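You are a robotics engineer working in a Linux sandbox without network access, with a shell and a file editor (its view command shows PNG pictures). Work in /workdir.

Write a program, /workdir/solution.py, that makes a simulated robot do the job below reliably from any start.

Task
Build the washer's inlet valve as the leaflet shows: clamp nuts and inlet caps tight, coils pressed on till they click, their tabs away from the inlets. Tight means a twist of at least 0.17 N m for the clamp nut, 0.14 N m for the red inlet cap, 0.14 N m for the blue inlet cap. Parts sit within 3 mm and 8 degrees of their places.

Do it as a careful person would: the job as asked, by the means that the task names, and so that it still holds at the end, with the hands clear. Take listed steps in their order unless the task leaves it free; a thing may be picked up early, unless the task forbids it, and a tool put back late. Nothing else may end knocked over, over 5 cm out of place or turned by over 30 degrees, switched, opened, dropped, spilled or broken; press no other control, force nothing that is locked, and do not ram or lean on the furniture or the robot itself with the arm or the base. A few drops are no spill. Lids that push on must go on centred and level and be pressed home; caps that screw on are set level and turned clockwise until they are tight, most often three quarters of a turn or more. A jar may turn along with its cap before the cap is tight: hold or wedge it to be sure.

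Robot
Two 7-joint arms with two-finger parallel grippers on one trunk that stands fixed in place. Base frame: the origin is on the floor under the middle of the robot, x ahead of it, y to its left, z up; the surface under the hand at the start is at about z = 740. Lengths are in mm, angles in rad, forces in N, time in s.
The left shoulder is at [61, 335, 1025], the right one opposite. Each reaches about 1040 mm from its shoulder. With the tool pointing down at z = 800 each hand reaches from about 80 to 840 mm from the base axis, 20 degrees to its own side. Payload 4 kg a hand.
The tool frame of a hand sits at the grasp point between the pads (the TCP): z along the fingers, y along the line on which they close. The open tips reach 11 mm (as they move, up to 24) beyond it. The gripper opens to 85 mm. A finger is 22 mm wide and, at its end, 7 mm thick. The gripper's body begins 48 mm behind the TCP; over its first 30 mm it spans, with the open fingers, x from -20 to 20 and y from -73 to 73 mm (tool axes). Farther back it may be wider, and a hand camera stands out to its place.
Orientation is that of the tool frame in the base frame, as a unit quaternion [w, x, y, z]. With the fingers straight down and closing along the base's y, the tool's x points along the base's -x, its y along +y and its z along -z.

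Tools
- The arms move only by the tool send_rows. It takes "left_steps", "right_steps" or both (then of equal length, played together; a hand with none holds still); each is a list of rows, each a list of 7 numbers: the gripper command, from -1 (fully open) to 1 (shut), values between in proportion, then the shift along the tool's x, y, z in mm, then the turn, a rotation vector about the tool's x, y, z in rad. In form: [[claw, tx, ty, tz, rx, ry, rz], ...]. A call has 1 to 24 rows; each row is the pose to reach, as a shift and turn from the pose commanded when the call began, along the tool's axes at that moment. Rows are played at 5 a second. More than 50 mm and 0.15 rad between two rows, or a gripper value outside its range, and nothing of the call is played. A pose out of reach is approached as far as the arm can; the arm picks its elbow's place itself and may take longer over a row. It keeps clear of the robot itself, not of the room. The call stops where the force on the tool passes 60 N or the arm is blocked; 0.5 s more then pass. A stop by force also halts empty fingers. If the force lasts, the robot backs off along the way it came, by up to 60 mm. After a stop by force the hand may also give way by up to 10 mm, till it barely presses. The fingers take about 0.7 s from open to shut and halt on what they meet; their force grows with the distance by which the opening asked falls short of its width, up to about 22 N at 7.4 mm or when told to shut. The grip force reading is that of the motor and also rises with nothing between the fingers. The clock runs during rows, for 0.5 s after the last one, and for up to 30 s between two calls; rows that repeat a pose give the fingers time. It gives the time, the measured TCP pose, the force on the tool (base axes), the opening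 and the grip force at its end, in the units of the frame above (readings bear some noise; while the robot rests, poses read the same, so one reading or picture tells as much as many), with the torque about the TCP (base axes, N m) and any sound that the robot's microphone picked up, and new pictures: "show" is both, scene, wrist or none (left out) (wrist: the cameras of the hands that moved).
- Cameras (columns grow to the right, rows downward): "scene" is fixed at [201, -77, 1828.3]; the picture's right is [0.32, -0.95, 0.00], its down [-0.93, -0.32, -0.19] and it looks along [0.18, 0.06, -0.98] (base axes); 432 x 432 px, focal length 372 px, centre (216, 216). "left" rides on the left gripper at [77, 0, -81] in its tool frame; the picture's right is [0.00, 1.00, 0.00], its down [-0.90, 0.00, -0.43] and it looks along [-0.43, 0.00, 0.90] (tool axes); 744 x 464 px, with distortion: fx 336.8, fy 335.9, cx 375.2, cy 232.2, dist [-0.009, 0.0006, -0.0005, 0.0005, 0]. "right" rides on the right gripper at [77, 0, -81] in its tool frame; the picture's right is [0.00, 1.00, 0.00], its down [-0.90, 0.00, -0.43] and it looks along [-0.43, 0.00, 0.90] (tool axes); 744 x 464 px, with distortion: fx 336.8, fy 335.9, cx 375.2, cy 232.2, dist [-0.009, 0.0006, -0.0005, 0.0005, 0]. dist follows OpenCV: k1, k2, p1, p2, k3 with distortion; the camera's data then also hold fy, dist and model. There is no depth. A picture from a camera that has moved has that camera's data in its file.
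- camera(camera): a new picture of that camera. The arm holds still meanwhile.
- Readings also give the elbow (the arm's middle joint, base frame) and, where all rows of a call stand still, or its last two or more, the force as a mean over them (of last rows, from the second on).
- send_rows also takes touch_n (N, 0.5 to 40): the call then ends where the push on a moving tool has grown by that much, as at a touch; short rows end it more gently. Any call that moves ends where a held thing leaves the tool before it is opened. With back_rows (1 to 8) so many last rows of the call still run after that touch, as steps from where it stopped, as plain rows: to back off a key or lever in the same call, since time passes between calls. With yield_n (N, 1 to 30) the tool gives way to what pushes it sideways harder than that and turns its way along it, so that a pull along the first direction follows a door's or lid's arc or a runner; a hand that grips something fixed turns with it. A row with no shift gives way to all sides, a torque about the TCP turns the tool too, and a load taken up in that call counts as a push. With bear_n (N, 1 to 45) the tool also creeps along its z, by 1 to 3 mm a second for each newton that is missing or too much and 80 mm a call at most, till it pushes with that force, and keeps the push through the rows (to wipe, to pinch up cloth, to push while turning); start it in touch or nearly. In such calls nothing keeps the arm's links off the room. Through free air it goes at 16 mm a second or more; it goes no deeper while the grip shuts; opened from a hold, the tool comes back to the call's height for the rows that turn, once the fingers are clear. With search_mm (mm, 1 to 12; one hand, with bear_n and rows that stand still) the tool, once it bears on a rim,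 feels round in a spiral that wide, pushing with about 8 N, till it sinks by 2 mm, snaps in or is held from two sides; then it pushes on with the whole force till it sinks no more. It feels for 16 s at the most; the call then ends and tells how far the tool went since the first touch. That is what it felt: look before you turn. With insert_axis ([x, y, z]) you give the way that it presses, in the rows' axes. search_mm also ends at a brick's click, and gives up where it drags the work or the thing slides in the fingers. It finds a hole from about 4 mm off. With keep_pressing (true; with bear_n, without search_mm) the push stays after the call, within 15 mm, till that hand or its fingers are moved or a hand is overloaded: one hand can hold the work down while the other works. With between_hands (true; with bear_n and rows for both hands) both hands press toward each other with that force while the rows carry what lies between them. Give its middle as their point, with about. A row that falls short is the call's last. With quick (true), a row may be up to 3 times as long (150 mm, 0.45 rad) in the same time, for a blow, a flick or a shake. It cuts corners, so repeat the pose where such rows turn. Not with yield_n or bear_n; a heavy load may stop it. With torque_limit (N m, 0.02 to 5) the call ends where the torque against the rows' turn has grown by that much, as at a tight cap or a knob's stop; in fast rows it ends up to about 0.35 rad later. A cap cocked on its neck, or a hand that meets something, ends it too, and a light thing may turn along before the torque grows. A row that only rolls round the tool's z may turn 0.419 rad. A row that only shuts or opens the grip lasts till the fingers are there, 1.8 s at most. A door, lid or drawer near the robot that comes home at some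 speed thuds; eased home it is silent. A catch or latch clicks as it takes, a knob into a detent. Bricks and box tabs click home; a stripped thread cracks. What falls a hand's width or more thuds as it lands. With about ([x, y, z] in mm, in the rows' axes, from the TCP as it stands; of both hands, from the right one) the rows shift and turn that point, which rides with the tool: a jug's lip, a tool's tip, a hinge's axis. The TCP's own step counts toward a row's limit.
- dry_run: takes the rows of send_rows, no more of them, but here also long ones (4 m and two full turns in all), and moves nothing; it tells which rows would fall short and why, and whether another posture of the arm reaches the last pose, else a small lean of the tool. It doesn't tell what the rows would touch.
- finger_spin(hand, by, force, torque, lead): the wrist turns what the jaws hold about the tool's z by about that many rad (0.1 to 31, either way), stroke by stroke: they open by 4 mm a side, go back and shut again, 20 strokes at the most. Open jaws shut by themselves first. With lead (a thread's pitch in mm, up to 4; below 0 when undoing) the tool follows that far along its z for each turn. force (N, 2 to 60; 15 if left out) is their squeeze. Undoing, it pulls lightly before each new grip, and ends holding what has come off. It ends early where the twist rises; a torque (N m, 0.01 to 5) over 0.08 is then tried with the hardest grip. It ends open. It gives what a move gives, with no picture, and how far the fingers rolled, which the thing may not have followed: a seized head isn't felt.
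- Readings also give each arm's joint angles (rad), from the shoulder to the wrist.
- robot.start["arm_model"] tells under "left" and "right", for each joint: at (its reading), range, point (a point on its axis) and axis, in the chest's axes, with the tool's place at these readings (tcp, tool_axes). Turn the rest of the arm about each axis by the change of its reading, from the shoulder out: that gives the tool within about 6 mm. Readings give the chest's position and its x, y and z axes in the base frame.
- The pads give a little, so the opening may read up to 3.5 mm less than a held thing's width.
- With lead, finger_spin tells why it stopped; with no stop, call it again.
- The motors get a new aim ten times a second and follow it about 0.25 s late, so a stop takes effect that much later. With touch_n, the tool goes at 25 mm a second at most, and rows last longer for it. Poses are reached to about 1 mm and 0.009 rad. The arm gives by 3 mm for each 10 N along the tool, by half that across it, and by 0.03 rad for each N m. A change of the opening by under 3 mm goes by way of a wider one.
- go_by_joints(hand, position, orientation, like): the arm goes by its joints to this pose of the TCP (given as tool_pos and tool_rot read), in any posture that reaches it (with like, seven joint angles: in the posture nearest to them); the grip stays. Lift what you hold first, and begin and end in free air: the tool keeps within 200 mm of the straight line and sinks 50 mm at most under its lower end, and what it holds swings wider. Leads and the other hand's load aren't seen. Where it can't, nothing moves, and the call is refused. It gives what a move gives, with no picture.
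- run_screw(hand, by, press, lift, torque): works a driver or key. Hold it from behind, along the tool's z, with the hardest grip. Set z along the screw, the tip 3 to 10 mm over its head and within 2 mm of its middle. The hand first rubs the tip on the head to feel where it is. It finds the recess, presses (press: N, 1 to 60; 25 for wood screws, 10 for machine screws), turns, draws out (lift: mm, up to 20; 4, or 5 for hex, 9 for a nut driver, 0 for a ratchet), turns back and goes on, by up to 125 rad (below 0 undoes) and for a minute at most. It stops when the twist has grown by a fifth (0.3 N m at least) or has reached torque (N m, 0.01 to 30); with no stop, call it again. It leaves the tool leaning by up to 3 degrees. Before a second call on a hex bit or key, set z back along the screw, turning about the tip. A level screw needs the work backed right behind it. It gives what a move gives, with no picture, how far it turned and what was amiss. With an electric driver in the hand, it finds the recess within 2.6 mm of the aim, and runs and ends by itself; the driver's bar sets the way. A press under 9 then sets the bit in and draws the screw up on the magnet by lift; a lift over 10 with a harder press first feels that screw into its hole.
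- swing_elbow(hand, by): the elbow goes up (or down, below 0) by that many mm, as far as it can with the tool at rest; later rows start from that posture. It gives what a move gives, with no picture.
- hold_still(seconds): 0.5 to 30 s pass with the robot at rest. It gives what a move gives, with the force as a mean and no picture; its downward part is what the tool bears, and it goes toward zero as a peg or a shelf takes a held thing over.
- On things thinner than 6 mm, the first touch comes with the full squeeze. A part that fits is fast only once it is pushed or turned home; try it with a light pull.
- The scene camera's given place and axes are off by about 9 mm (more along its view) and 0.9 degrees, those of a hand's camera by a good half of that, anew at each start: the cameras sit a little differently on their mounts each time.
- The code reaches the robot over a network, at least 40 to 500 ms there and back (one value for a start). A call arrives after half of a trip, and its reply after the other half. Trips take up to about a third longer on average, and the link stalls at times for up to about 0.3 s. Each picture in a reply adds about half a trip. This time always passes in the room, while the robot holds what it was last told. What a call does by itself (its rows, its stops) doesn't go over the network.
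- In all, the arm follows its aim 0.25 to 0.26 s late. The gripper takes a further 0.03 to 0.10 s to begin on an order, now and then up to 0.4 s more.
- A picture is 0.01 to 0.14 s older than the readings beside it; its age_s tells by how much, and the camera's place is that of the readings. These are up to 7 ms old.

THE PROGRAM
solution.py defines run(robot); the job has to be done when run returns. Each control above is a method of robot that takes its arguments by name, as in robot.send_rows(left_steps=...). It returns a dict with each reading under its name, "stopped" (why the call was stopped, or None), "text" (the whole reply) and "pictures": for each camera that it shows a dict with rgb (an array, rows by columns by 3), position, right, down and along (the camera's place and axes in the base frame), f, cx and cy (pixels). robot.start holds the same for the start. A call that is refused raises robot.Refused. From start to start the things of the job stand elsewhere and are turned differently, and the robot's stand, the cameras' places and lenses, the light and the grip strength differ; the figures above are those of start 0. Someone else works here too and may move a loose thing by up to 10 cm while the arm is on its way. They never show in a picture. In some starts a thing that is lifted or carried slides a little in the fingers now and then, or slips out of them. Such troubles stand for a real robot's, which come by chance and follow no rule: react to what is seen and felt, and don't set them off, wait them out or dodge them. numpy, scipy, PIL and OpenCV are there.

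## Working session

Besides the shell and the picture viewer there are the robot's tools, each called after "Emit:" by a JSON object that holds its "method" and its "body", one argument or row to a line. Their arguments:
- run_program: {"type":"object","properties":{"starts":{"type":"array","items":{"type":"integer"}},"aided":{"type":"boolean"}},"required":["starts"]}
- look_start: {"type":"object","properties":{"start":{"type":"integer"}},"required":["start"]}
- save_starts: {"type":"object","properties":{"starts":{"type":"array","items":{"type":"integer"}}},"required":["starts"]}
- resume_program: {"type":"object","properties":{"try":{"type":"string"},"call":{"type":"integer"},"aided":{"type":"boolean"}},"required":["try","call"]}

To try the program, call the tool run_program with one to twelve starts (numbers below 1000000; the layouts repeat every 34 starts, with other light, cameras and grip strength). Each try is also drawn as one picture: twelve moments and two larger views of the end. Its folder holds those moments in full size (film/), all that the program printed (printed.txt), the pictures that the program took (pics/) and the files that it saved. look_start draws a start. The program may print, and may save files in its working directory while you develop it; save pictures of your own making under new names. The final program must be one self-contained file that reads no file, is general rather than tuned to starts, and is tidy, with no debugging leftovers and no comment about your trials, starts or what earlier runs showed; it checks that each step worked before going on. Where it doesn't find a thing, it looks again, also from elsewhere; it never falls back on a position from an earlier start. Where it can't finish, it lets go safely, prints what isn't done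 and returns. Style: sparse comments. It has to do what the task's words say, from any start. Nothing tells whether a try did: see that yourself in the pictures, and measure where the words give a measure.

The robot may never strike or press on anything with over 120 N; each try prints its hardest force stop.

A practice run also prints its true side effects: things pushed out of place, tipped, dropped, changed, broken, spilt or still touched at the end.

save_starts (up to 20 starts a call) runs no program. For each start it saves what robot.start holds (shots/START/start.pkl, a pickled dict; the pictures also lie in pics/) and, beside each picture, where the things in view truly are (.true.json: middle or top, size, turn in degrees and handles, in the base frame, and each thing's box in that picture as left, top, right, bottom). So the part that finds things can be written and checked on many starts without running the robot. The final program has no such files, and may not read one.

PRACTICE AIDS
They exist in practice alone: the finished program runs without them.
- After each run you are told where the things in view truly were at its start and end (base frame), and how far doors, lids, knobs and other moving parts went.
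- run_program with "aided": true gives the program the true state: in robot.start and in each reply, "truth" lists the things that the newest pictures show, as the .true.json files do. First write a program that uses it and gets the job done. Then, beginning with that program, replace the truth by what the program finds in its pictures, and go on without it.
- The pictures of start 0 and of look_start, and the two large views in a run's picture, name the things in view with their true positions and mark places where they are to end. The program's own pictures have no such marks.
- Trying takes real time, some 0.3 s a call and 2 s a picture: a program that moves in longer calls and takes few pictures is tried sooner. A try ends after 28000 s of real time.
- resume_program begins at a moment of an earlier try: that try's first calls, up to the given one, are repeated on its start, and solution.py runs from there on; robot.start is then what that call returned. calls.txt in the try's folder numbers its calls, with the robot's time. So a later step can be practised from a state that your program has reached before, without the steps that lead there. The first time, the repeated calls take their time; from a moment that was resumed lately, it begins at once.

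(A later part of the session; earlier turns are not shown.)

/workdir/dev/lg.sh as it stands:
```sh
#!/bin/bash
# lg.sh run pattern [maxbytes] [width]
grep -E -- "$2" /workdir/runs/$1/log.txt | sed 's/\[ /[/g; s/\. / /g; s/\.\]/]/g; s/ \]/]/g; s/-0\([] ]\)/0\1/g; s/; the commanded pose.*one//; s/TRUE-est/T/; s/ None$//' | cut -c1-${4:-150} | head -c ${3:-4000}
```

```bash
cd /workdir/dev; cat job.py
```

```text
from plan import *  #DEV


# ---------------------------------------------------------------- the work place

MAT_HEIGHT = 752.0


class Bench:
    """The two arms, what they know of the table, and how they get about and look at it."""

    def __init__(self, robot):
        self.robot, self.arms = robot, [Arm(robot, name) for name in ('left', 'right')]
        self.loose, self.fitted, self.bumps, self.letdowns, self.surveys = [], [], [], [], 0
        self.leaflet, self.fixed = None, fixed_heights(None)

    def others(self, *parts):
        return [other for other in self.loose + self.fitted if other not in parts]

    def room(self, *without):
        heights = self.fixed.copy()
        for part in self.others(*without):
            stamp(heights, part.kind.solids, part.pose, part.kind.radius + part.kind.middle[2] + 2)
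        for spot in self.bumps:
            stamp(heights, [Box((-25, 25), (-25, 25), (0, 30), WHITE)], Pose(spot), 30)
        return Room(heights)

    def park(self, arm):
        goal = Pose(arm.frame.local([340, arm.side * 470, 1060]), facing(arm.side * 90))
        if np.linalg.norm(arm.pose.p - goal.p) > 25:
            route = self.room().route(arm, goal)
            if not route:
                arm.go(arm.pose.moved(Z * max(0, 200 - arm.pose.p[2])), 20)
            arm.play(route or arm.path(arm.pose, goal))
        arm.straighten()

    def travel(self, arm, goals, load=()):
        """Takes an arm to the first of some poses that it finds a way to, and gives that one."""
        self.park(self.arms[arm is self.arms[0]])
        if arm.winding() > 1.1 and not load:
            log('unwind', arm.name, arm.joints, arm.posture(arm.pose))  #LOG
            self.park(arm)
        room = self.room()
        for goal in itertools.islice(goals, 12):
            route = room.route(arm, goal, load)
            if route:
                stop = arm.play(route)['stopped']
                if stop or np.linalg.norm(arm.pose.p - goal.p) > 20:
                    raise Setback(stop or 'the arm fell short')
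                return goal
            arm.denied.append(goal)
        raise Setback('the arm found no way there')

    def look_from(self, arm, goals):
        self.travel(arm, goals)
        return study(arm.look(), self.leaflet)

    def find_valve(self):
        """Finds the valve roughly and parks the arms. Gives each arm's last wide view."""
        views = [arm.look(self.robot.start['pictures'][arm.name]) for arm in self.arms]
        for x, y, pitch in ((440, 170, 5), (520, 230, 0), (400, 130, 12), (None,) * 3):
            frame, score = find_valve(views, MAT_HEIGHT)
            log('valve', frame.p, score)  #LOG
            if score > 0.25:
                break
            if x is None:
                raise Setback('the valve is not to be seen')
            for arm in self.arms:
                arm.go(Pose((x, arm.side * y, 1060), facing(0, pitch)))
            views = [arm.look() for arm in self.arms]
        for arm in self.arms:
            arm.reframe(frame)
            arm.go(Pose(arm.frame.local([340, arm.side * 470, 1060]), facing(arm.side * 90)))
            arm.straighten()
        return views

    def calibrate(self, arm):
        """Looks at the valve from four sides, to learn where exactly it stands and how the camera sits."""
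        views = arm.first_views
        for distance in (215, 245, 200):
            poses = viewpoints(arm, self.room(), 25 * Z, [distance])
            for roll, pitch in ((50, -5), (130, 15), (220, -5), (300, 15)):
                self.travel(arm, sorted(poses, key=lambda pose: abs(arm.roll(pose) - roll) + abs(
                    np.degrees(np.arcsin(-pose.R[2, 0])) - pitch)))
                views.append(arm.look())
            change, mount, fit = calibrate([arm.situate(view) for view in views], arm.mount, True)
            log('calibrate', arm.name, change.p, CAMERA.local(mount.p), fit)  #LOG
            if fit > 0.45:
                arm.reframe(change)
                arm.mount = mount
                return
        raise Setback('the valve does not look as it should')

    def sharpen(self, arm, views):
        """Corrects the calibration with views from all over the table."""
        change, mount, fit = calibrate([arm.situate(view) for view in arm.first_views + views], arm.mount, False)
        log('sharpen', arm.name, change.p, heading(change.R[:, 0]), arm.mount.local(mount.p), fit)  #LOG
        if fit > 0.45:
            arm.reframe(change)
            arm.mount, arm.first_views = mount, []

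    def get_bearings(self):
        views = self.find_valve()
        for arm in self.arms:
            self.calibrate(arm)
        for x in (-140, -60, -190, None):
            leaflet, score = find_leaflet([arm.situate(view) for arm, view in zip(self.arms, views)])
            log('leaflet', leaflet.p, heading(leaflet.R[:, 0]), score)  #LOG
            if score > 0.35 or x is None:
                break
            views = []
            for arm in self.arms:
                self.travel(arm, [Pose((x, arm.side * 110, z), facing(0, 8)) for z in (260, 200)])
                views.append(arm.look())
        self.leaflet, self.fixed = leaflet, fixed_heights(leaflet if score > 0.3 else None)

    def survey(self, views=()):
        """Looks over the whole table for the parts that are still loose."""
        views, shift = list(views), self.surveys * 47 % 105
        for arm in self.arms[::-1]:
            arm.opening, arm.denied, room, seen = 85, [], self.room(), []
            for k in range(12):
                x, y = (60, -150, -45)[(k + self.surveys) % 3] - shift / 3, arm.side * (40 * k - 25)
                poses = [Pose((x - back, y, 225 + rise), facing(arm.side * 90, pitch)) @ Pose(-CAMERA.p)
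                         for back in (0, 40, -40, 90) for rise in (0, 50) for pitch in (-15, 0, 15)]
                try:
                    self.travel(arm, (pose for pose in poses if arm.reaches(pose) and room.headroom(pose, 85) > 14))
                    seen.append(arm.look())
                except Setback:
                    continue
            if arm.first_views:
                self.sharpen(arm, seen)
            views += [study(arm.situate(view), self.leaflet) for view in seen]
        self.surveys += 1
        wanted = {kind: sum(seat.kind is kind for seat in SEATS[len(self.fitted):]) for kind in KINDS}
        self.loose = [settled(part) for part in locate(views, wanted, self.fitted, self.letdowns)]
        log('survey', len(views), len(self.loose), 'of', sum(wanted.values()), 'MB', resource.getrusage(0).ru_maxrss // 1000)  #LOG
        dump('survey', views, loose=self.loose, fitted=self.fitted, leaflet=self.leaflet)  #LOG

    def nearest_arm(self, spot):
        return min(self.arms, key=lambda arm: np.linalg.norm(spot - arm.shoulder))

    def side_view(self, arm, spot, eyes, distances=(175, 205)):
        """A close view of a spot, past the valve's towers, from a side that none of the given eyes has."""
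        def cost(pose):
            eye = pose(CAMERA.p) - spot
            apart = min([angle(eye, other - spot) for other in eyes] + [50])
            clear = np.isin(cast(VALVE, spot + eye, unit(12 * DISC - eye))[1], (-1, SLATE)).mean()
            return (abs(angle(eye, Z) - 40) / 10 - apart / 5 - 12 * clear + np.linalg.norm(eye) / 30 + arm.effort(pose)
                    + abs(arm.roll(pose) - arm.roll(arm.pose)) / 90)
        return self.look_from(arm, sorted(viewpoints(arm, self.room(), spot, distances), key=cost))

    def measure(self, part, views):
        """Replaces a loose part by what close views show of it; None if the last of them shows it gone."""
        kind, views = part.kind, [covered(view, self.others(part)) for view in views]
        size = (150, 208) if kind is PLATE else ()
        site, last = Site(views, part.centre, *size), Site(views[-1:], part.centre, *size)
        if not last.views:
            return None
        if kind is PLATE:
            found = site.judge(kind, centred(kind, *site.polish(kind, part.centre, part.pose.R, (1, 1, 1, 0.4, 2, 0.4))[1:]))
        else:
            found = site.search(kind)
        latest = last.judge(kind, found.pose, ())
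        still = latest.fit if latest.seen > 0.6 else max(latest.fit, found.fit)
        log('measure', tell(found), 'last', still, 'shift', found.centre - part.centre, true(self.arms[0], kind, found.pose))  #LOG
        dump('measure', views, part=part, found=found, others=self.others(part), leaflet=self.leaflet)  #LOG
        if min(found.fit, 1.5 * still) < 0.1 if kind is PLUNGER else min(found.fit - 0.2, still) < 0:
            return None
        self.loose[self.loose.index(part)] = settled(found)
        return found

    def seek(self, kind, spot):
        """Looks around a spot for a part that has gone astray."""
        arm, views = self.nearest_arm(spot), []
        arm.opening = 85
        for _ in range(3):
            views.append(self.side_view(arm, spot, [view.pose.p for view in views], (250, 290)))
        found = [settled(part) for part in locate(views, {kind: 1}, self.others(), self.letdowns)]
        log('seek', *map(tell, found))  #LOG
        dump('seek', views, kind=kind, others=self.others(), leaflet=self.leaflet)  #LOG
        if found and found[0].fit * found[0].seen > 0.3:
            self.loose += found
        else:
            self.survey(views)


# ---------------------------------------------------------------- the job

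def squared(kind, held):
    """A part's pose in the hand as the closed pads force it."""
    a = held.R[:, 0] if kind is PLATE else held.axis
    b = np.sign(a[1]) * Y if kind is PLATE else unit(a * [1, 0, 1])
    return centred(kind, held(kind.middle) * [1, 0, 1], turn(np.cross(a, b)) @ held.R)


def lower(arm, tool, entry):
    """Lowers the tool toward a pose, slowly from the height of entry, till it touches. Gives the height that is left."""
    arm.settle(Pose((*tool.p[:2], arm.pose.p[2]), tool.R))
    if not arm.go(tool.moved((entry + 4) * Z), 4, touch_n=3)['stopped']:
        arm.settle(tool.moved((entry + 4) * Z))
        arm.go(tool.moved(-5 * Z), 1.5, touch_n=3)
    return arm.pose.p[2] - tool.p[2]


def press(arm, tool, force, **options):
    """Presses down for as long as the tool sinks. Gives the height that is left to a pose."""
    for _ in range(5):
        before = arm.pose.p[2]
        arm.play([arm.pose] * 6, bear_n=force, **options)
        left = arm.pose.p[2] - tool.p[2]
        log('press', force, options, arm.pose.p - tool.p, 'F', arm.force, arm.heard)  #LOG
        if left < 1.2 or before - arm.pose.p[2] < 1.5 or 'snap' in arm.heard:
            break
    return left


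def push_home(arm, kind, tool):
    """Presses the held part the rest of its way, feeling for the hole if it stays on a rim. Tells if it is home."""
    if kind not in COILS:
        return press(arm, tool, 5) < 1.5 or press(arm, tool, 6, search_mm=2.5) < 2.4
    if 'snap' not in arm.heard and press(arm, tool, 5) > 8:
        press(arm, tool, 7, search_mm=2.5)
    for force in (10, 15):
        if 'snap' not in arm.heard and arm.pose.p[2] < tool.p[2] + 8:
            press(arm, tool, force)
    return 'snap' in arm.heard


def ease(arm):
    for _ in range(3):
        if arm.force[2] > 2:
            arm.go(arm.pose.moved(0.4 * (arm.force[2] - 1) * Z))


class Job(Bench):
    """Fits the parts one after the other, and mends what goes wrong on the way."""

    def __init__(self, robot):
        super().__init__(robot)
        self.holding, self.astray, self.at_seat = None, None, False
        self.troubles = Setback, robot.Refused, ValueError, IndexError

    def hover(self, move):
        room = self.room()
        poses = [move.tool.moved(height * way_up(move.tool)) for height in range(55, 140, 8)]
        return next((pose for pose in poses if room.headroom(pose, move.opening) > 14), poses[-1])

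    def approach(self, part, seat):
        """Looks at a part from several sides, ending over it. Gives it as seen, and the move that takes it."""
        views, arm = [], None
        for count in itertools.count():
            move = best_move(self.arms, self.room(part), part, seat)
            hover = move and self.hover(move)
            if not move and views or move and move.arm is arm and np.linalg.norm(
                    hover.p - arm.pose.p) < 15 and np.linalg.norm(turn_between(hover.R, arm.pose.R)) < 0.3:
                return part, move
            arm = move.arm if move else self.nearest_arm(part.centre)
            arm.opening = 85
            sure = move and angle(part.pose.axis, Z) < 1 and (part.lead > 25 or part.kind in (PLATE, PLUNGER))
            while len(views) < (1 if sure else 2):
                eyes = [view.pose.p for view in views] + ([hover(CAMERA.p)] if move else [])
                views.append(self.side_view(arm, part.centre, eyes, (250, 280) if part.kind is PLATE else (175, 205)))
            if move:
                arm.opening = move.opening
                views.append(self.look_from(arm, [hover]))
            if count == 3:
                return part, move
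            part = self.measure(part, views) or self.lose(part, 'is no longer where it was seen')

    def lose(self, part, why):
        self.loose, self.holding, self.astray = [other for other in self.loose if other is not part], None, part
        self.letdowns.append(part)
        raise Setback(f'the {part.kind.name} {why}')

    def grasp(self, move, lift=24):
        arm, part, up = move.arm, move.part, way_up(move.tool)
        arm.opening = move.opening
        arm.go(self.hover(move), 10)
        for height, step in ((28, 5), (0, 3)):
            if arm.go(move.tool.moved(height * up), step, touch_n=4)['stopped']:
                if np.linalg.norm(arm.pose.p - move.tool.p) > 1.5:
                    self.lose(part, 'is not clear for the fingers')
                arm.go(arm.pose.moved(up))
        if np.linalg.norm(arm.pose.p - move.tool.p) > 4:
            arm.denied.append(move.tool)
            raise Setback('the arm fell short')
        spare = self.room(part).above(move.tool(hand_points(round(move.width), round(move.opening))[0]), 0)
        if part.kind is PLUNGER and move.rest is not None and spare < 4:
            # So thin a thing is held well only with the tips just clear of the ground.
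            if arm.go(move.tool.moved(-(spare + 2) * Z), 0.7, touch_n=2)['stopped']:
                log('ground', spare, arm.pose.p - move.tool.p, arm.force)  #LOG
                ease(arm)
                arm.go(arm.pose.moved(0.7 * Z))
        arm.grip(0)
        log('grasp', arm.name, 'gap', arm.gap, 'of', move.width, 'err', arm.pose.p - move.tool.p, 'lean %.0f' % angle(arm.pose.axis, -Z), 'F', arm.force, 'rest', move.rest)  #LOG
        if abs(arm.gap - move.width) > 3.5:
            arm.grip(move.opening)
            self.lose(part, 'was not caught as meant')
        move.held = move.taken = squared(part.kind, arm.pose.inverse() @ move.tool @ move.held)
< truncated 87 characters >, move
        arm.go(arm.pose.moved(lift * up), 6)
        self.check_hold()
        self.draw_in()

    def draw_in(self):
        """Takes a part away from the table's edge before it is lifted high."""
        move = self.holding
        arm, skin = move.arm, move.held(move.part.kind.skin)
        centre = (arm.pose @ move.held)(move.part.kind.middle)
        inward = centre.clip((TABLE_FRONT + 95, -np.inf, -np.inf), (np.inf, TABLE_LEFT - 95, np.inf)) - centre
        if np.linalg.norm(inward) < 20 or move.part.kind is PLATE:
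            return
        room = self.room()
        for share, rise, aside in itertools.product((1, 0.6), (0, 10), (0, 25, -25, 45, -45)):
            shift = share * spin(aside) @ inward / np.cos(np.radians(aside))
            poses = [arm.pose.moved(rise * Z + k * shift) for k in np.linspace(0, 1, 9)]
            if all(arm.reaches(pose) and room.above(pose(skin), 4) > 4 and room.spare(pose, arm.gap, arm.gap) >= 4
                   for pose in poses):
                log('draw in', centre, shift, rise)  #LOG
                arm.play(poses, touch_n=3)
                return self.check_hold()

    def check_hold(self):
        move = self.holding
        if move.arm.gap < move.width - 3.5:
            self.lose(Part(move.part.kind, move.arm.pose @ move.held), 'slipped out of the fingers')

    def carry(self, goals):
        """Takes the held part to one of some poses, and looks there how it sits in the fingers."""
        move = self.holding
        arm, kind = move.arm, move.part.kind
        goal = self.travel(arm, goals, [move.held(kind.skin[::3])])
        views = [arm.look()]
        self.check_hold()
        held, share = in_hand(views, kind, move.taken)
        if np.linalg.norm(held(kind.hull) - move.taken(kind.hull), axis=1).max() > 2:
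            # What shows behind the part can mislead, so a surprise is checked against other backgrounds.
            log('surprise', kind.name, share, held(kind.middle) - move.taken(kind.middle), np.degrees(turn_between(move.taken.R, held.R)))  #LOG
            for aside in (14, -14):
                arm.go(goal.moved(aside * goal.R[:, 1] + 8 * Z), 10, touch_n=4)
                views.append(arm.look())
            arm.go(goal, 10, touch_n=4)
            self.check_hold()
            held, share = in_hand(views, kind, move.taken)
        view = views[-1]
        log('held', kind.name, 'share', share, 'shift', held(kind.middle) - move.taken(kind.middle), np.degrees(turn_between(move.taken.R, held.R)), 'gap', arm.gap, true(arm, kind, view.tool @ held))  #LOG
        dump('held', views, kind=kind, held=move.taken, frame=arm.frame, fitted=self.fitted)  #LOG
        if share > 0.3:
            move.held = held
        if kind in COILS and move.rest is None:
            yaw = tab_turn(view, view.tool @ move.held)
            log('tab', yaw)  #LOG
            if yaw is None:
                raise Setback(f'the tab of the {kind.name} is not where it should be')
            move.held = move.held @ Pose(R=spin(yaw))
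        return goal

    def let_go(self, arm, opening):
        ease(arm)
        if opening > arm.gap + 2:
            arm.grip(opening)
        self.holding = None
        arm.go(arm.pose.moved(60 * way_up(arm.pose)), 6)

    def set_down(self, seat=None):
        """Puts the held part on a free spot of the mat."""
        move = self.holding
        arm, kind = move.arm, move.part.kind
        move.rest, self.at_seat = move.rest or 0, False
        room = self.room()
        tools = itertools.chain(itertools.islice(good_rests(self.arms, room, move, seat), 8), rests(room, move, self.arms))
        over = self.carry(tool.moved(62 * Z) for tool in tools)
        spot = Pose(over(move.held(kind.middle)) * [1, 1, 0], spin(heading(over.R[:, 1]) - 90))
        left = lower(arm, spot @ resting(kind, move.held, move.rest), 4)
        log('set down', kind.name, 'left', left, (arm.pose @ move.held).p)  #LOG
        self.check_hold()
        # The same early touch at two spots tells that the part hangs lower than it seemed.
        if left > 7 and abs(left - move.early) > 2:
            move.early = left
            self.bumps.append(spot.p)
            raise Setback('something is in the way on the mat')
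        self.loose.append(settled(Part(kind, arm.pose.moved(-left * Z) @ move.held, fit=1.0)))
        self.let_go(arm, breadth(kind, move.held) + 9)

    def make_way(self, part, seat):
        """Moves a neighbour aside that may be in the fingers' way, or else draws the part itself into the open."""
        def apart(other):
            return np.linalg.norm(part.pose(part.kind.skin) - other.centre, axis=1).min()
        near = sorted((other for other in self.loose if other is not part and apart(other) < 90), key=apart)
        for other in near[:2] if near and best_move(self.arms, self.room(part, *near), part, seat) else ():
            move = self.approach(other, None)[1]
            if move:
                self.grasp(move)
                return self.set_down()
        arm, tool, shift = best_drag(self.arms, self.room(part), part) or self.lose(part, 'gives the fingers no hold')
        arm.opening = 0
        self.travel(arm, [tool.moved(60 * Z)])
        arm.grip(0)
        left = lower(arm, tool, 2)
        log('drag', arm.name, tool.p, shift, 'left', left, arm.force)  #LOG
        if -3 < left < 5:
            arm.play([arm.pose] * 4 + arm.path(arm.pose, arm.pose.moved(shift), 2), bear_n=5, yield_n=10)
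            log('dragged', arm.pose.p - tool.p, arm.force)  #LOG
        arm.go(arm.pose.moved(60 * Z), 6)
        if not -3 < left < 5:
            self.lose(part, 'is not where it was seen')
        self.loose[self.loose.index(part)] = Part(part.kind, part.pose.moved(shift / 2), fit=1.0)

    def fetch(self, seat):
        """Takes a loose part for a seat from above, standing it on its foot first if need be."""
        if self.astray:
            part, self.astray = self.astray, None
            self.seek(part.kind, part.centre * [1, 1, 0])
        if not any(part.kind is seat.kind for part in self.loose):
            self.survey()
        for _ in range(8):
            parts = [part for part in self.loose if part.kind is seat.kind]
            if not parts:
                raise Setback(f'no {seat.kind.name} is to be seen')
            part, move = self.approach(min(parts, key=lambda part: (
                np.linalg.norm(part.centre - seat.centre) + 2 * angle(part.pose.axis, Z) - 2000 * min(part.fit * part.seen, 0.25))), seat)
            if not move:
                self.make_way(part, seat)
                continue
            self.grasp(move)
            if move.rest is None:
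                return
            self.set_down(seat)
        raise Setback(f'the {seat.kind.name} does not stay on its foot')

    def insert(self, seat):
        """Brings the held part home on its seat, or to where its thread takes."""
        move = self.holding
        arm, kind, room = move.arm, seat.kind, self.room()
        aim = seat.pose.moved(THREADS[kind][1] * Z) if kind in THREADS else seat.pose
        entry = max(0, -room.above(aim(kind.skin), 4))
        rise = max(entry + 14, 14 - room.above(aim(kind.skin), 16))
        goals = [tool.moved(aim.p - seat.pose.p + rise * Z) for _, tool in seat_tools(arm, room, seat, move.held, move.width)]
        self.at_seat = True
        for each in self.arms:
            each.heard = ''
        for _ in range(3):
            goals = [self.carry(goals)]
            yaw = heading((arm.pose @ move.held).R[:, 0])
            yaw = yaw if kind.turned else 180 * round(yaw / 180) if kind is PLATE else 0
            tool = aim @ Pose(R=spin(yaw)) @ move.held.inverse()
            lower(arm, tool, entry)
            log('touch', kind.name, arm.pose.p - tool.p, 'entry', entry, 'F', arm.force, arm.heard)  #LOG
            self.check_hold()
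            home = push_home(arm, kind, tool)
            self.check_hold()
            if home:
                return
            arm.go(arm.pose.moved((tool.p[2] + rise - arm.pose.p[2]) * Z), 3)
        raise Setback(f'the {kind.name} does not go home')

    def screw(self, seat, height):
        """Turns the held nut or cap down from this height, and undoes it if it jams early. Tells if it is tight."""
        arm, width, (lead, _, torque) = self.holding.arm, self.holding.width, THREADS[seat.kind]
        home = seat.pose(top_holds(seat.kind)[0][1].p)
        needed, total, self.holding = 2 * np.pi * max(height, 0.1) / lead, 0.0, None

        def square_up():
            arm.settle(Pose(home + height * max(0, 1 - total / needed) * Z, facing(lean_and_yaw(arm.pose.R)[1])))
        if angle(arm.pose.axis, -Z) > 2.5:
            ease(arm)
            arm.grip(width + 10)
            square_up()
        for by in [2.5] + [14] * 9:
            rolled, stop = arm.twist(by, lead, force=15, torque=torque + 0.07)
            total += rolled
            log('spin', arm.pose.p - home, rolled, 'total', total, arm.gap, arm.force)  #LOG
            slipped = re.search(r'about ([\d.]*\d) N m', stop)
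            if 'torque asked for' in stop or slipped and float(slipped[1]) > torque + 0.03:
                jammed = (needed - total) * lead / (2 * np.pi) > 2
                while jammed and total > -3 and arm.gap > width + 3:
                    total -= max(2, arm.twist(-total - 4, -lead, force=25)[0])
                return not jammed
            if total > 1.5 * needed + 10:
                break
            square_up()
        return False

    def looks_home(self, arm, seat):
        kind, view = seat.kind, arm.look()
        screens = [(VALVE, Pose())] + [(part.kind.solids, part.pose) for part in self.fitted]
        pose, share = refine(kind, seat.pose, [view], (4, 3, 2), screens, firmness=(1, 1, 1e3, 30, 30, 1e6))
        log('verify', kind.name, 'share', share, pose.p - seat.pose.p, tab_turn(view, pose) if kind in COILS else '', true(arm, kind, seat.pose))  #LOG
        dump('verify', [view], seat=seat, frame=arm.frame, fitted=self.fitted)  #LOG
        if kind in COILS and abs(tab_turn(view, pose) or 0) > 8:
            print(f'The {kind.name} has clicked home with its tab askew.')
        return share > (0.75 if kind in (PLUNGER, GUIDE, SCREEN) else 0.58) and np.linalg.norm(pose.p - seat.pose.p) < 2

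    def feel(self, seat):
        """Feels with shut fingers how far over its seat a part stands; None if it is not there."""
        kind = seat.kind
        aside = (24 if kind is PLATE else 18 if kind in COILS else 0) * (Y if seat.centre[1] < 0 else -Y)
        dome = 1.0 if kind in (PLUNGER, GUIDE, SCREEN) else 0.0
        tool = Pose(seat.pose(2 * kind.middle) + aside + (dome + tip_reach(0)) * Z, facing(180))
        arm = min(self.arms, key=lambda arm: (not arm.reaches(tool), np.linalg.norm(arm.pose.p - tool.p)))
        arm.opening = 0
        self.travel(arm, [tool.moved(50 * Z)])
        arm.grip(0)
        excess = lower(arm, tool, 8)
        log('feel', kind.name, excess)  #LOG
        arm.go(tool.moved(60 * Z), 10)
        return excess if excess > -2.2 else None

    def retake(self, seat, height, lift):
        """Takes hold of a part that was left over its seat."""
        part = Part(seat.kind, seat.pose.moved(height * Z))
        move = direct_move(self.arms, self.room(), part, seat) or self.lose(part, 'gives the fingers no hold')
        self.astray, move.arm.opening = None, move.opening
        self.travel(move.arm, [self.hover(move)])
        self.grasp(move, lift)

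    def fit(self, seat):
        """One try at a step of the leaflet, from wherever the last one ended."""
        kind, height = seat.kind, self.feel(seat) if self.at_seat else None
        takes = THREADS[kind][1] if kind in THREADS else 0
        if height is None:
            self.at_seat = False
            self.fetch(seat)
        elif takes and height < takes + 1.8:
            self.retake(seat, height, 0)
            press(self.holding.arm, self.holding.tool, 5)
        elif height > 1.8 or kind in COILS and not any('snap' in arm.heard for arm in self.arms):
            self.retake(seat, height, 24)
            height = None
        else:
            return
        arm, width = self.holding.arm, self.holding.width
        if height is None:
            self.insert(seat)
        tight = not takes or self.screw(seat, takes if height is None else min(height, takes))
        self.let_go(arm, width + 7)
        if not tight:
            self.lose(seat, 'did not get tight')
        if not self.looks_home(arm, seat):
            height = self.feel(seat)
            if height is None or height > 1.8:
                self.lose(seat, 'did not stay on its seat')

    def recover(self):
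        """Frees the hands after a setback."""
        for arm in self.arms:
            if arm.pose.p[2] < 130:
                arm.go(arm.pose.moved(way_up(arm.pose) * min(60, 130 - arm.pose.p[2])), 8)
        with contextlib.suppress(Setback):
            if self.holding:
                self.check_hold()
        if self.holding:
            self.set_down()

    def build(self):
        self.get_bearings()
        self.survey()
        for seat in SEATS:
            log('== seat', len(self.fitted), seat.kind.name)  #LOG
            self.astray, self.at_seat = None, False
            for arm in self.arms:
                arm.denied = []
            for attempt in range(14):
                try:
                    if attempt:
                        self.recover()
                    if attempt in (5, 10):
                        self.astray = None
                        self.survey()
                    self.fit(seat)
                    self.fitted.append(seat)
                    break
                except self.troubles as trouble:
                    log('SETBACK', trouble, '' if isinstance(trouble, Setback) else 'BUG ' + __import__('traceback').format_exc())  #LOG
                    print(f'Setback with the {seat.kind.name}: {trouble}')
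            else:
                return

    def leave(self):
        """Puts down what is still held, and takes both hands away."""
        with contextlib.suppress(*self.troubles):
            self.recover()
        with contextlib.suppress(*self.troubles):
            if self.holding:
                arm = self.holding.arm
                arm.go(arm.pose.moved(-arm.pose.p[2] * Z), 4, touch_n=3)
                self.let_go(arm, arm.gap + 10)
        for arm in self.arms:
            with contextlib.suppress(*self.troubles):
                self.park(arm)


def run(robot):
    robot = Spy(robot)  #LOG
    job = Job(robot)
    try:
        job.build()
    except job.troubles as trouble:
        print(f'Stopped: {trouble}')
    job.leave()
    left = [seat.kind.name for seat in SEATS[len(job.fitted):]]
    print('Not done: ' + ', '.join(left) if left else 'The valve is built.')
    log('end', time.process_time(), 'MB', resource.getrusage(0).ru_maxrss // 1000)  #LOG
```

```bash
cd /workdir/dev; ./lg.sh 027_start10 '== seat|SETBACK|verify|feel|touch|held|grasp' 9000 170
```

```text
105 122 == seat 0 diaphragm
115 169 grasp left gap 23.80 of 23.80 err [0.1 0.4 1.7] lean 0 F [-0.4 -0.5 0.2] rest
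119 174 held diaphragm share 0.74 shift [0 0 0] [0 0 0] gap 23.80 T [-0.1 -0.6 -1.4] tilt 0
127 184 touch diaphragm [0.7 0.4 2.8] entry 3.20 F [-0.6 0.5 0]
129 197 ! send_rows stopped in row 6 (left hand): it sank and bears again, or is held from two sides
132 201 verify diaphragm share 0.76 [-0.1 -0.3 0] T [0.5 -0.4 -2.1] tilt 0
132 201 == seat 1 diaphragm
142 218 grasp left gap 23.70 of 23.80 err [0.6 0.7 1.4] lean 0 F [0.4 -0.5 1.1] rest
146 223 held diaphragm share 0.68 shift [-0.1 0 0] [0 0 0] gap 23.70 T [-0.2 -0.1 -1.6] tilt 1
154 232 touch diaphragm [-1 -0.1 -0.3] entry 3.20 F [2.2 -2.1 0.8]
161 241 verify diaphragm share 0.65 [-0.4 0.5 0] T [-0.2 -0.4 -2.1] tilt 0
161 241 == seat 2 diaphragm
171 258 grasp left gap 23.60 of 23.80 err [0.4 1.1 0] lean 0 F [-0.1 -0.4 -0.3] rest
176 267 held diaphragm share 0.73 shift [0.2 0 0] [0 0 0] gap 23.60 T [0.9 -0.6 -1.9] tilt 2
184 276 touch diaphragm [0.3 -0.2 1.1] entry 3.20 F [-0.4 -0.1 0.1]
191 284 verify diaphragm share 0.72 [0.5 0.4 0] T [0.1 -0.4 -2.1] tilt 0
191 284 == seat 3 plunger
201 301 grasp left gap 8.10 of 8 err [1.1 0.1 0.8] lean 0 F [0.1 -0.6 0.8] rest
205 306 held plunger share 0.79 shift [-0.8 0 0] [0 0 0] gap 8.10 T [0.8 -1.1 -0.9] tilt 0
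213 314 touch plunger [-0.4 -0.7 3] entry 5.90 F [-0.6 0.1 -0.3]
221 339 verify plunger share 0.72 [-0.1 -0.5 0] T [-1.5 -0.4 -1.7] tilt 0
232 353 feel plunger -2.46
233 355 SETBACK the plunger did not stay on its seat
244 368 feel plunger -2.46
343 505 grasp right gap 8.10 of 8 err [-1.5 0.3 1.7] lean 0 F [-0.4 -0.2 -0.2] rest
348 514 held plunger share 0.79 shift [0.3 0 0] [0 0 0] gap 8.10 T [-0.4 0.3 0.5] tilt 0
352 519 touch plunger [-0.4 1 12.1] entry 5.90 F [0.8 -0.1 0.6]
364 563 held plunger share 0.58 shift [0 0 3.8] [0 0 0] gap 8.10 T [5.7 -13.1 -2.5] tilt 35
372 572 touch plunger [-0.9 0.7 -0.8] entry 5.90 F [-0.5 0.1 -0.2]
379 580 verify plunger share 0.62 [0.3 0.4 0] T [10.8 -0.3 -2.1] tilt 90
390 594 feel plunger -4.39
391 596 SETBACK the plunger did not stay on its seat
402 609 feel plunger -5.79
503 751 grasp left gap 7.90 of 8 err [-0.5 1.4 -0.8] lean 0 F [0.7 -0.2 -0.4] rest
507 757 held plunger share 0.79 shift [-0.8 0 0] [0 0 0] gap 7.90 T [0.2 -0.6 -1.5] tilt 1
511 762 touch plunger [0.9 -0.4 13.7] entry 5.90 F [-1 0.5 0.8]
513 770 ! send_rows stopped in row 6 (left hand): it sank and bears again, or is held from two sides
524 813 held plunger share 0.47 shift [0 0 2.2] [0 0 0] gap 7.90 T [-9.9 -12.7 -7.8] tilt 34
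532 822 touch plunger [0.6 0.7 1] entry 5.90 F [0.4 0.5 1.5]
539 830 verify plunger share 0.61 [1 0.4 0] T [7.5 -3.4 -3.7] tilt 90
549 844 feel plunger -5.16
550 846 SETBACK the plunger did not stay on its seat
561 859 feel plunger -5.46
588 911 grasp left gap 0.00 of 8.00 err [1.2 0.6 1.6] lean 30 F [2 -0.4 1.8] rest 0
589 912 SETBACK the plunger was not caught as meant
691 1055 grasp left gap 0.10 of 8.00 err [0.3 0.1 2.6] lean 30 F [0.6 -1.1 3.6] rest 0
692 1056 SETBACK the plunger was not caught as meant
785 1176 grasp left gap 8.00 of 8.00 err [-0.8 0.1 -4] lean 30 F [0.3 -0.2 0.6] rest 0
795 1189 held plunger share 0.43 shift [0.9 0 0] [0 0 0] gap 8.00 T [-12.5 0.5 -8.5] tilt 1
816 1224 grasp left gap 7.90 of 8 err [-0.7 -0.4 1.3] lean 0 F [0.4 0.6 2] rest
820 1230 held plunger share 0.64 shift [-0.5 0 0] [0 0 0] gap 7.90 T [-0.5 0.2 -0.7] tilt 1
824 1234 touch plunger [-0.4 0.9 12.7] entry 5.90 F [-0.1 0.1 0.2]
826 1240 ! send_rows stopped in row 6 (left hand): it sank and bears again, or is held from two sides
832 1278 held plunger share 0.56 shift [0.2 0 0] [0 0 0] gap 7.90 T [-2.9 1.4 1.1] tilt 36
840 1287 touch plunger [-1.2 -0.2 2.6] entry 5.90 F [-0.2 -0.4 1]
847 1311 verify plunger share 0.48 [0.5 -0.4 0] T [-7.5 -0.5 -3.7] tilt 84
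858 1325 feel plunger -5.26
859 1327 SETBACK the plunger did not stay on its seat
870 1340 feel plunger -5.26
972 1489 grasp left gap 8.00 of 8.00 err [1.5 1.2 -3.4] lean 11 F [-0.3 -0.2 0.2] rest 90
982 1503 held plunger share 0.61 shift [-2 0 0] [0 0 0] gap 8.00 T [14.8 2.5 -6.8] tilt 94
1006 1545 grasp left gap 8.00 of 8.00 err [-0.1 -0.3 -3.1] lean 60 F [-0.6 -0.6 0.9] rest 0
1016 1559 held plunger share 0.59 shift [0 0 -1.4] [0 23.3 0] gap 8.00 T [11.7 -8.6 -9.8] tilt 1
1040 1598 grasp left gap 7.80 of 8.00 err [0.6 0.6 -2.9] lean 37 F [-0.3 0.8 -0.1] rest 0
1045 1606 held plunger share 0.60 shift [-0.2 0 0] [0 0 0] gap 7.80 T [1.1 -0.2 -1.8] tilt 179
1069 1649 grasp left gap 8.00 of 8 err [0.7 -1.7 -0.3] lean 0 F [-0.6 -0.4 -0.3] rest
1073 1655 held plunger share 0.67 shift [0 0 0] [0 0 0] gap 8.00 T [1.1 -1 -1] tilt 180
1077 1659 touch plunger [1.2 0.1 13.9] entry 5.90 F [0.8 -0.2 0]
1082 1675 ! send_rows stopped in row 6 (left hand): it sank and bears again, or is held from two sides
1085 1679 verify plunger share 0.73 [-0.1 0.3 0] T [-0.5 0.6 -1.7] tilt 180
1096 1693 feel plunger -2.56
1097 1695 SETBACK the plunger did not stay on its seat
1108 1708 feel plunger -2.26
1134 1761 grasp left gap 8.00 of 8.00 err [0 0.1 -3.3] lean 38 F [-1 0 -0.5] rest 0
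1139 1770 held plunger share 0.59 shift [0 0 -0.5] [0 -6.3 0] gap 8.00 T [1.3 -0.4 -0.5] tilt 2
1159 1800 grasp left gap 8.30 of 8 err [1.5 0.4 1.1] lean 0 F [0 0.6 -0.7] rest
1163 1806 held plunger share 0.63 shift [0.5 0 0] [0 0 0] gap 8.30 T [0.9 -0.9 -0.9] tilt 1
1167 1810 touch plunger [-0.3 0.3 24.7] entry 5.90 F [0.4 -0.2 1.4]
1173 1831 held plunger share 0.56 shift [0.3 0 0] [0 0 0] gap 8.30 T [0.8 -0.6 0.8] tilt 5
1177 1836 touch plunger [-0.1 -0.7 13.9] entry 5.90 F [0.2 -0.6 2.7]
1183 1858 held plunger share 0.47 shift [-1.5 0 0] [0 0 0] gap 8.30 T [3.1 -1.4 9.9] tilt 4
1187 1862 touch plunger [-0.5 -0.1 14] entry 5.90 F [-0.7 0.4 0.6]
1190 1882 SETBACK the plunger does not go home
1199 1890 held plunger share 0.43 shift [-6.6 0 0] [0 0 0] gap 8.30 T [9.4 -14.8 -0.3] tilt 4
1219 1923 grasp left gap 8.20 of 8 err [-0.6 -1.9 -0.9] lean 0 F [0.3 0.2 -0.1] rest
1223 1927 held plunger share 0.77 shift [-0.5 0 0] [0 0 0] gap 8.20 T [0.8 -0.7 0.6] tilt 2
1227 1931 touch plunger [0.1 1.2 23] entry 5.90 F [-0.8 0.5 1.7]
1233 1953 held plunger share 0.67 shift [-0.5 0 0] [0 0 0] gap 8.20 T [0.9 -0.8 1.2] tilt 2
1237 1957 touch plunger [0.6 0.5 21.3] entry 5.90 F [0.3 -0.7 0.1]
1243 1978 held plunger share 0.67 shift [-1.7 0 0] [0 0 0] gap 8.20 T [2.3 -1.1 2.9] tilt 3
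1247 1982 touch plunger [-0.4 -0.4 20.6] entry 5.90 F [1 -0.2 2.7]
1250 2002 SETBACK the plunger does not go home
1259 2010 held plunger share 0.53 shift [-3.2 0 0] [0 0 0] gap 8.20 T [1.3 -14.2 -6.1] tilt 4
1279 2043 grasp left gap 8.10 of 8 err [-2.3 -0.5 0.1] lean 1 F [0.5 0 0.5] rest
1283 2048 held plunger share 0.65 shift [-1 0 0] [0 0 0] gap 8.10 T [0.5 -0.6 0.2] tilt 0
1287 2052 touch plunger [-0.6 -0.8 23.3] entry 5.90 F [0.3 0.4 1]
1298 2078 held plunger share 0.67 shift [-2.4 0 0] [0 0 0] gap 8.10 T [-4.7 -16.1 -7.2] tilt 0
1306 2087 touch plunger [0.4 -1.4 9] entry 5.90 F [0.1 0.5 1.2]
1310 2120 ! send_rows stopped in row 6 (left hand): it sank and bears again, or is held from two sides
1314 2124 verify plunger share 0.73 [0.7 0 0] T [0.5 -0.4 -1.7] tilt 0
1325 2138 feel plunger -2.56
1326 2140 SETBACK the plunger did not stay on its seat
1414 2258 feel plunger -2.56
1451 2333 grasp left gap 7.60 of 8.00 err [0.6 0.7 -1.7] lean 20 F [0.4 -0.8 0.6] rest 0
1460 2344 held plunger share 0.65 shift [0 0 -0.2] [-0.7 5.5 0] gap 7.60 T [11.7 -6.4 -11.4] tilt 7
1480 2376 grasp left gap 8.00 of 8 err [-0.3 0.5 -0.8] lean 0 F [0.1 0.6 0] rest
1484 2382 held plunger share 0.78 shift [-1.3 0 0] [0 0 0] gap 8.00 T [1.2 -1.4 -0.7] tilt 0
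1492 2390 touch plunger [-0.3 1 10.3] entry 5.90 F [1 2.7 2.8]
1504 2434 held plunger share 0.57 shift [-2.6 0 0] [0 0 0] gap 8.00 T [-9.1 -12.7 -6.1] tilt 1
1508 2438 touch plunger [1.5 -0.3 11.2] entry 5.90 F [-0.7 -1.1 1.1]
1510 2443 ! send_rows stopped in row 6 (left hand): it sank and bears again, or is held from two sides
1520 2468 held plunger share 0.58 shift [-2.8 0 0] [0 0 0] gap 8.00 T [-5.9 -11 -8.3] tilt 1
1528 2478 touch plunger [-0.8 0.4 -1.7] entry 5.90 F [0.2 0.3 0.6]
1535 2486 verify plunger share 0.73 [0.9 -0.6 0] T [0.5 -0.4 -1.7] tilt 0
1546 2500 feel plunger -2.56
1547 2502 SETBACK the plunger did not stay on its seat
1558 2515 feel plunger -2.36
1664 2664 SETBACK the plunger is not where it was seen
1779 2842 grasp left gap 8.00 of 8.00 err [-0.2 0.2 -3.4] lean 7 F [-0.5 -0.3 0.6] rest 90
1789 2855 held plunger share 0.77 shift [0 0 1.2] [0 -5.1 0] gap 8.00 T [12.1 -6.6 -7.9] tilt 91
1827 2922 SETBACK the plunger is no longer where it was seen
1955 3118 grasp left gap 8.20 of 8.00 err [-1.2 0.5 -3.1] lean 60 F [-0.8 0.8 -0.2] rest 0
1965 3132 held plunger share 0.50 shift [-2.2 0 0] [0 0 0] gap 8.20 T [10.4 -6.6 -11] tilt 2
1985 3165 grasp left gap 7.70 of 8 err [-1.4 0.8 -1.6] lean 0 F [-0.4 -0.2 -0.7] rest
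1989 3171 held plunger share 0.74 shift [-1.7 0 0] [0 0 0] gap 7.7
```

```bash
cd /workdir/dev; cat shapes.py; cat parts.py
```

```text
from geom import *  #DEV

# The valve's frame: origin on the mat under the middle of the base plate, x from the inlets
# toward the chambers, y toward the hot side.
ROW_X, INLET_X = 24.1, -33.9
CHAMBER_Y, INLET_Y, STUD_Y = 48.0, 40.0, 95.0
BASE_HALF, BASE_TOP = (64.3, 119.6), 13.8
TABLE_Z, TABLE_FRONT, TABLE_LEFT = -12.0, -235.6, 439.4


def valve_body():
    top = BASE_TOP
    solids = [Box((-BASE_HALF[0], BASE_HALF[0]), (-BASE_HALF[1], BASE_HALF[1]), (1.3, top), SLATE),
              Lathe([(10.5, -48, WHITE), (10.5, 48, WHITE)], (ROW_X, 0, 26), Y)]
    for side, colour in ((1, RED), (0, GREEN), (-1, BLUE)):
        solids += [Lathe([(16.5, top, WHITE), (16.5, 43.3, WHITE), (13.4, 43.3, WHITE), (13.4, 40.1, WHITE),
                          (3.7, 40.1, BLACK), (0, 40.1, BLACK)], (ROW_X, side * CHAMBER_Y, 0)),
                   Lathe([(5.3, 24, colour), (5.3, 62.1, colour), (0, 62.1, colour)],
                         (0, side * CHAMBER_Y, 23.6), X)]
    for side, colour in ((1, RED), (-1, BLUE)):
        solids += [Lathe([(17, top, colour), (17, 30.7, colour), (12.4, 30.7, WHITE), (12.4, 44.8, WHITE),
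                          (9.4, 44.8, WHITE), (9.4, 30.7, WHITE), (0, 30.7, WHITE)], (INLET_X, side * INLET_Y, 0)),
                   Lathe([(7.7, -22, WHITE), (7.7, 24, WHITE)], (0, side * INLET_Y, 23.2), X),
                   Lathe([(8.9, top, STEEL), (8.9, 54.8, STEEL), (2.5, 54.8, STEEL), (2.5, 70, STEEL),
                          (0, 70, STEEL)], (ROW_X, side * STUD_Y, 0)),
                   Box((-40, -27.6), (side * 65, side * 99.3), (top, top + 0.1), WHITE)]
        solids += [Lathe([(3.4, top + 0.6, WHITE), (0, top + 0.6, WHITE)], (x, side * 111.2, 0)) for x in (-56, 56)]
    return solids


VALVE = valve_body()

BOARD = [Box((-195, 103.3), (-349.6, 349.6), (TABLE_Z, -0.1), WOOD), Box((-192.6, 100.9), (-347.2, 347.2), (-1, 0), MAT)]
RINGS = [Lathe([(9.2, 0, WOOD), (9.2, 6.5, WOOD), (4.4, 6.5, WOOD), (4.4, 0, WOOD)], (-46, y, 0)) for y in (174, 242, 310)]
LEAFLET = [Box((0, 150), (-212, 212), (0, 300), WHITE)]
LEAFLET_RIM = [Box((-7, 150), (-219, 219), (-5, 300), WHITE)]


def leaflet_pose(x, y, yaw):
    return Pose((x, y, TABLE_Z), spin(yaw) @ turn(Y * np.radians(30)))


def ground(points):
    """The height of the table, the board or the valve's base under some points."""
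    over = [((points[..., :2] >= box.low[:2]) & (points[..., :2] <= box.high[:2])).all(-1) for box in (VALVE[0], BOARD[0])]
    return np.select(over, [BASE_TOP, 0.0], TABLE_Z)
from shapes import *  #DEV


# ---------------------------------------------------------------- parts

EDGE_WORTH = 4.0


class Kind:
    """A sort of loose part. Its frame has the origin in the middle of its foot and z up, as it is fitted.

    bands are the (radius, bottom, top) stretches that the fingers may hold; for fitting they hold the first,
    with their tips at the height 'tips'. 'lying' is the tilt at which the part rests on its side.
    """

    def __init__(self, name, colour, solids, bands=(), tips=0, lying=90, turned=True):
        self.name, self.colour, self.solids, self.turned = name, colour, solids, turned
        self.bands, self.tips, self.lying = bands, tips, lying
        self.pieces = [solid.edges(1e3 * X, 5)[0] for solid in solids]
        self.skin = np.vstack(self.pieces)
        self.hull = self.skin[ConvexHull(self.skin).vertices]
        self.middle = self.skin[:, 2].max() / 2 * Z
        self.radius = np.linalg.norm(self.skin - self.middle, axis=1).max()
        self.looks, self.body = {}, self if turned else Kind(name, colour, solids[:1])

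    def samples(self, eye, faces, edges):
        """Rows (point, tangent, material, weight) that sample the faces and then the edges seen from the eye."""
        R, count = along_axis(unit(self.middle - eye)), 200
        for _ in range(2):
            k = np.arange(count) + 0.5
            disc = 1.05 * self.radius * np.sqrt(k / count)[:, None] * np.c_[np.cos(2.39996 * k), np.sin(2.39996 * k), 0 * k]
            rays = unit(self.middle + disc @ R.T - eye)
            depth, material = cast(self.solids, eye, rays)
            hit, area = material >= 0, np.pi * (1.05 * self.radius) ** 2 / count
            count = int(count * faces / max(hit.sum(), 4))
        points, tangents, marked = outline(self.solids, eye, self.radius * 8 / edges)
        length = self.radius * 8 / edges * np.linalg.norm(np.cross(tangents, R[:, 2]), axis=1)
        rows = [np.c_[eye + depth[hit, None] * rays[hit], 0 * rays[hit], material[hit], np.full(hit.sum(), area)],
                np.c_[points, tangents, 0 * length, EDGE_WORTH * length * (0.5 + 0.5 * marked)]]
        rows = np.vstack([some[np.linspace(0, len(some) - 1, n).round().astype(int)] * np.r_[np.ones(7), len(some) / n]
                          for some, n in zip(rows, (faces, edges))])
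        rows[:, :3] -= self.middle
        return np.float32(rows)

    def look(self, polar, azimuth):
        if (polar, azimuth) not in self.looks:
            eye = self.middle + (170 + 4 * self.radius) * (spin(azimuth) @ turn(Y * np.radians(polar)))[:, 2]
            self.looks[polar, azimuth] = self.samples(eye, *[90 if self.turned else 150] * 2)
        return self.looks[polar, azimuth]


def coil(name, colour):
    body = Lathe([(6.8, 0, STEEL), (14.7, 0, colour), (14.7, 26.1, STEEL), (6.8, 26.1, colour), (6.8, 0, colour)])
    spades = [Box((19, 26.8), (y - 0.4, y + 0.4), (14.5, 20.8), BRASS) for y in (-4.35, 4.35)]
    return Kind(name, colour, [body, Box((12.8, 19), (-7.4, 7.4), (13.3, 23.3), colour), *spades],
                [(15, 2, 24)], 8, turned=False)


def cap(name, colour):
    return Kind(name, colour, [Lathe([(0, 28, colour), (14, 28, colour), (14, 0, colour), (17.2, 0, colour),
                                      (17.2, 30.7, colour), (16, 32.6, LID), (0, 32.6, LID)])], [(17.2, 1, 31)], 21)


def plate():
    holes = [Lathe([(r, 12.05, BLACK), (0, 12.05, BLACK)], (0, y, 0))
             for y, r in ((0, 7), (CHAMBER_Y, 7), (-CHAMBER_Y, 7), (STUD_Y, 3.5), (-STUD_Y, 3.5))]
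    flanges = [Box((side * 18, side * 20.4), (-108, 108), (0, 9), MIRROR) for side in (1, -1)]
    return Kind('retainer plate', STEEL, [Box((-20.4, 20.4), (-108, 108), (9, 12), STEEL), *flanges, *holes],
                [(20.4, 0, 12)], 2, turned=False)


DIAPHRAGM = Kind('diaphragm', BLACK, [Lathe([
    (0, 0, BLACK), (11.6, 0, BLACK), (11.6, 9.8, BLACK), (9.2, 11.8, WHITE), (5.9, 11.8, BLACK), (5.9, 4.5, MIRROR),
    (0, 4.5, MIRROR)])], [(11.9, 0, 10.5)], 4.5)
PLUNGER = Kind('plunger', GLINT, [Lathe([
    (0, 0.4, GLINT), (3.9, 0.4, MIRROR), (3.9, 24, GLINT), (0, 24, GLINT)])], [(4, 1, 24)], 10)
GUIDE = Kind('plunger guide', CREAM, [Lathe([
    (0, 8.8, CREAM), (13.4, 8.8, CREAM), (13.4, 0, CREAM), (16.4, 0, CREAM), (16.4, 11.8, CREAM), (6.5, 11.8, CREAM),
    (6.5, 42.7, CREAM), (0, 42.7, CREAM)])], [(6.5, 13, 42), (16.4, 0, 11)], 20, 107)
NUT = Kind('clamp nut', BRASS, [Lathe([
    (3.2, 0, BRASS), (6.9, 0, BRASS), (6.9, 10.6, BRASS), (12.3, 10.6, BRASS), (12.3, 18.3, BRASS), (11.5, 19.4, BRASS),
    (3.2, 19.4, BLACK), (3.2, 0, BLACK)])], [(12.3, 10.4, 19.2), (6.9, 0, 10)], 8)
SCREEN = Kind('filter screen', YELLOW, [Lathe([
    (0, 0, MIRROR), (8.8, 0, MIRROR), (8.8, 10.7, YELLOW), (11.3, 10.7, YELLOW), (11.3, 13, YELLOW),
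    (3.4, 13, YELLOW), (3.4, 23.7, YELLOW), (0, 23.7, YELLOW)])], [(3.4, 13, 24), (8.8, 0, 10.5)], 15, 77)
PLATE = plate()
RED_COIL, GREEN_COIL, BLUE_COIL = coil('red coil', RED), coil('green coil', GREEN), coil('blue coil', BLUE)
RED_CAP, BLUE_CAP = cap('red inlet cap', RED), cap('blue inlet cap', BLUE)
KINDS = [PLATE, GREEN_COIL, RED_CAP, RED_COIL, BLUE_CAP, BLUE_COIL, GUIDE, SCREEN, NUT, DIAPHRAGM, PLUNGER]


class Part:
    """A part at a pose.

    score, fit and lead (over the same part upside down) tell how well pictures bear it out, seen what share of it they show.
    """

    def __init__(self, kind, pose, score=0.0, fit=0.0, seen=1.0):
        self.kind, self.pose, self.score, self.fit, self.seen, self.lead = kind, pose, score, fit, seen, 0.0
        self.centre = pose(kind.middle)


def leaflet_steps():
    """The parts at their places, in the leaflet's order."""
    rows = [(kind, ROW_X, y, z) for kind, z in ((DIAPHRAGM, 40.1), (PLUNGER, 45.6), (GUIDE, 43.5))
            for y in (CHAMBER_Y, 0, -CHAMBER_Y)]
    rows += [(PLATE, ROW_X, 0, 46.2), (NUT, ROW_X, STUD_Y, 58.1), (NUT, ROW_X, -STUD_Y, 58.1),
             (RED_COIL, ROW_X, CHAMBER_Y, 58.5), (GREEN_COIL, ROW_X, 0, 58.5), (BLUE_COIL, ROW_X, -CHAMBER_Y, 58.5),
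             (SCREEN, INLET_X, INLET_Y, 33.8), (SCREEN, INLET_X, -INLET_Y, 33.8),
             (RED_CAP, INLET_X, INLET_Y, 31.8), (BLUE_CAP, INLET_X, -INLET_Y, 31.8)]
    return [Part(kind, Pose(place)) for kind, *place in rows]


SEATS = leaflet_steps()
# For what is screwed on: the thread's lead, how far over its seat the thread takes, and the least twist that is tight.
THREADS = {NUT: (1.0, 6.4, 0.17), RED_CAP: (2.0, 4.8, 0.14), BLUE_CAP: (2.0, 4.8, 0.14)}
COILS = (RED_COIL, GREEN_COIL, BLUE_COIL)
```

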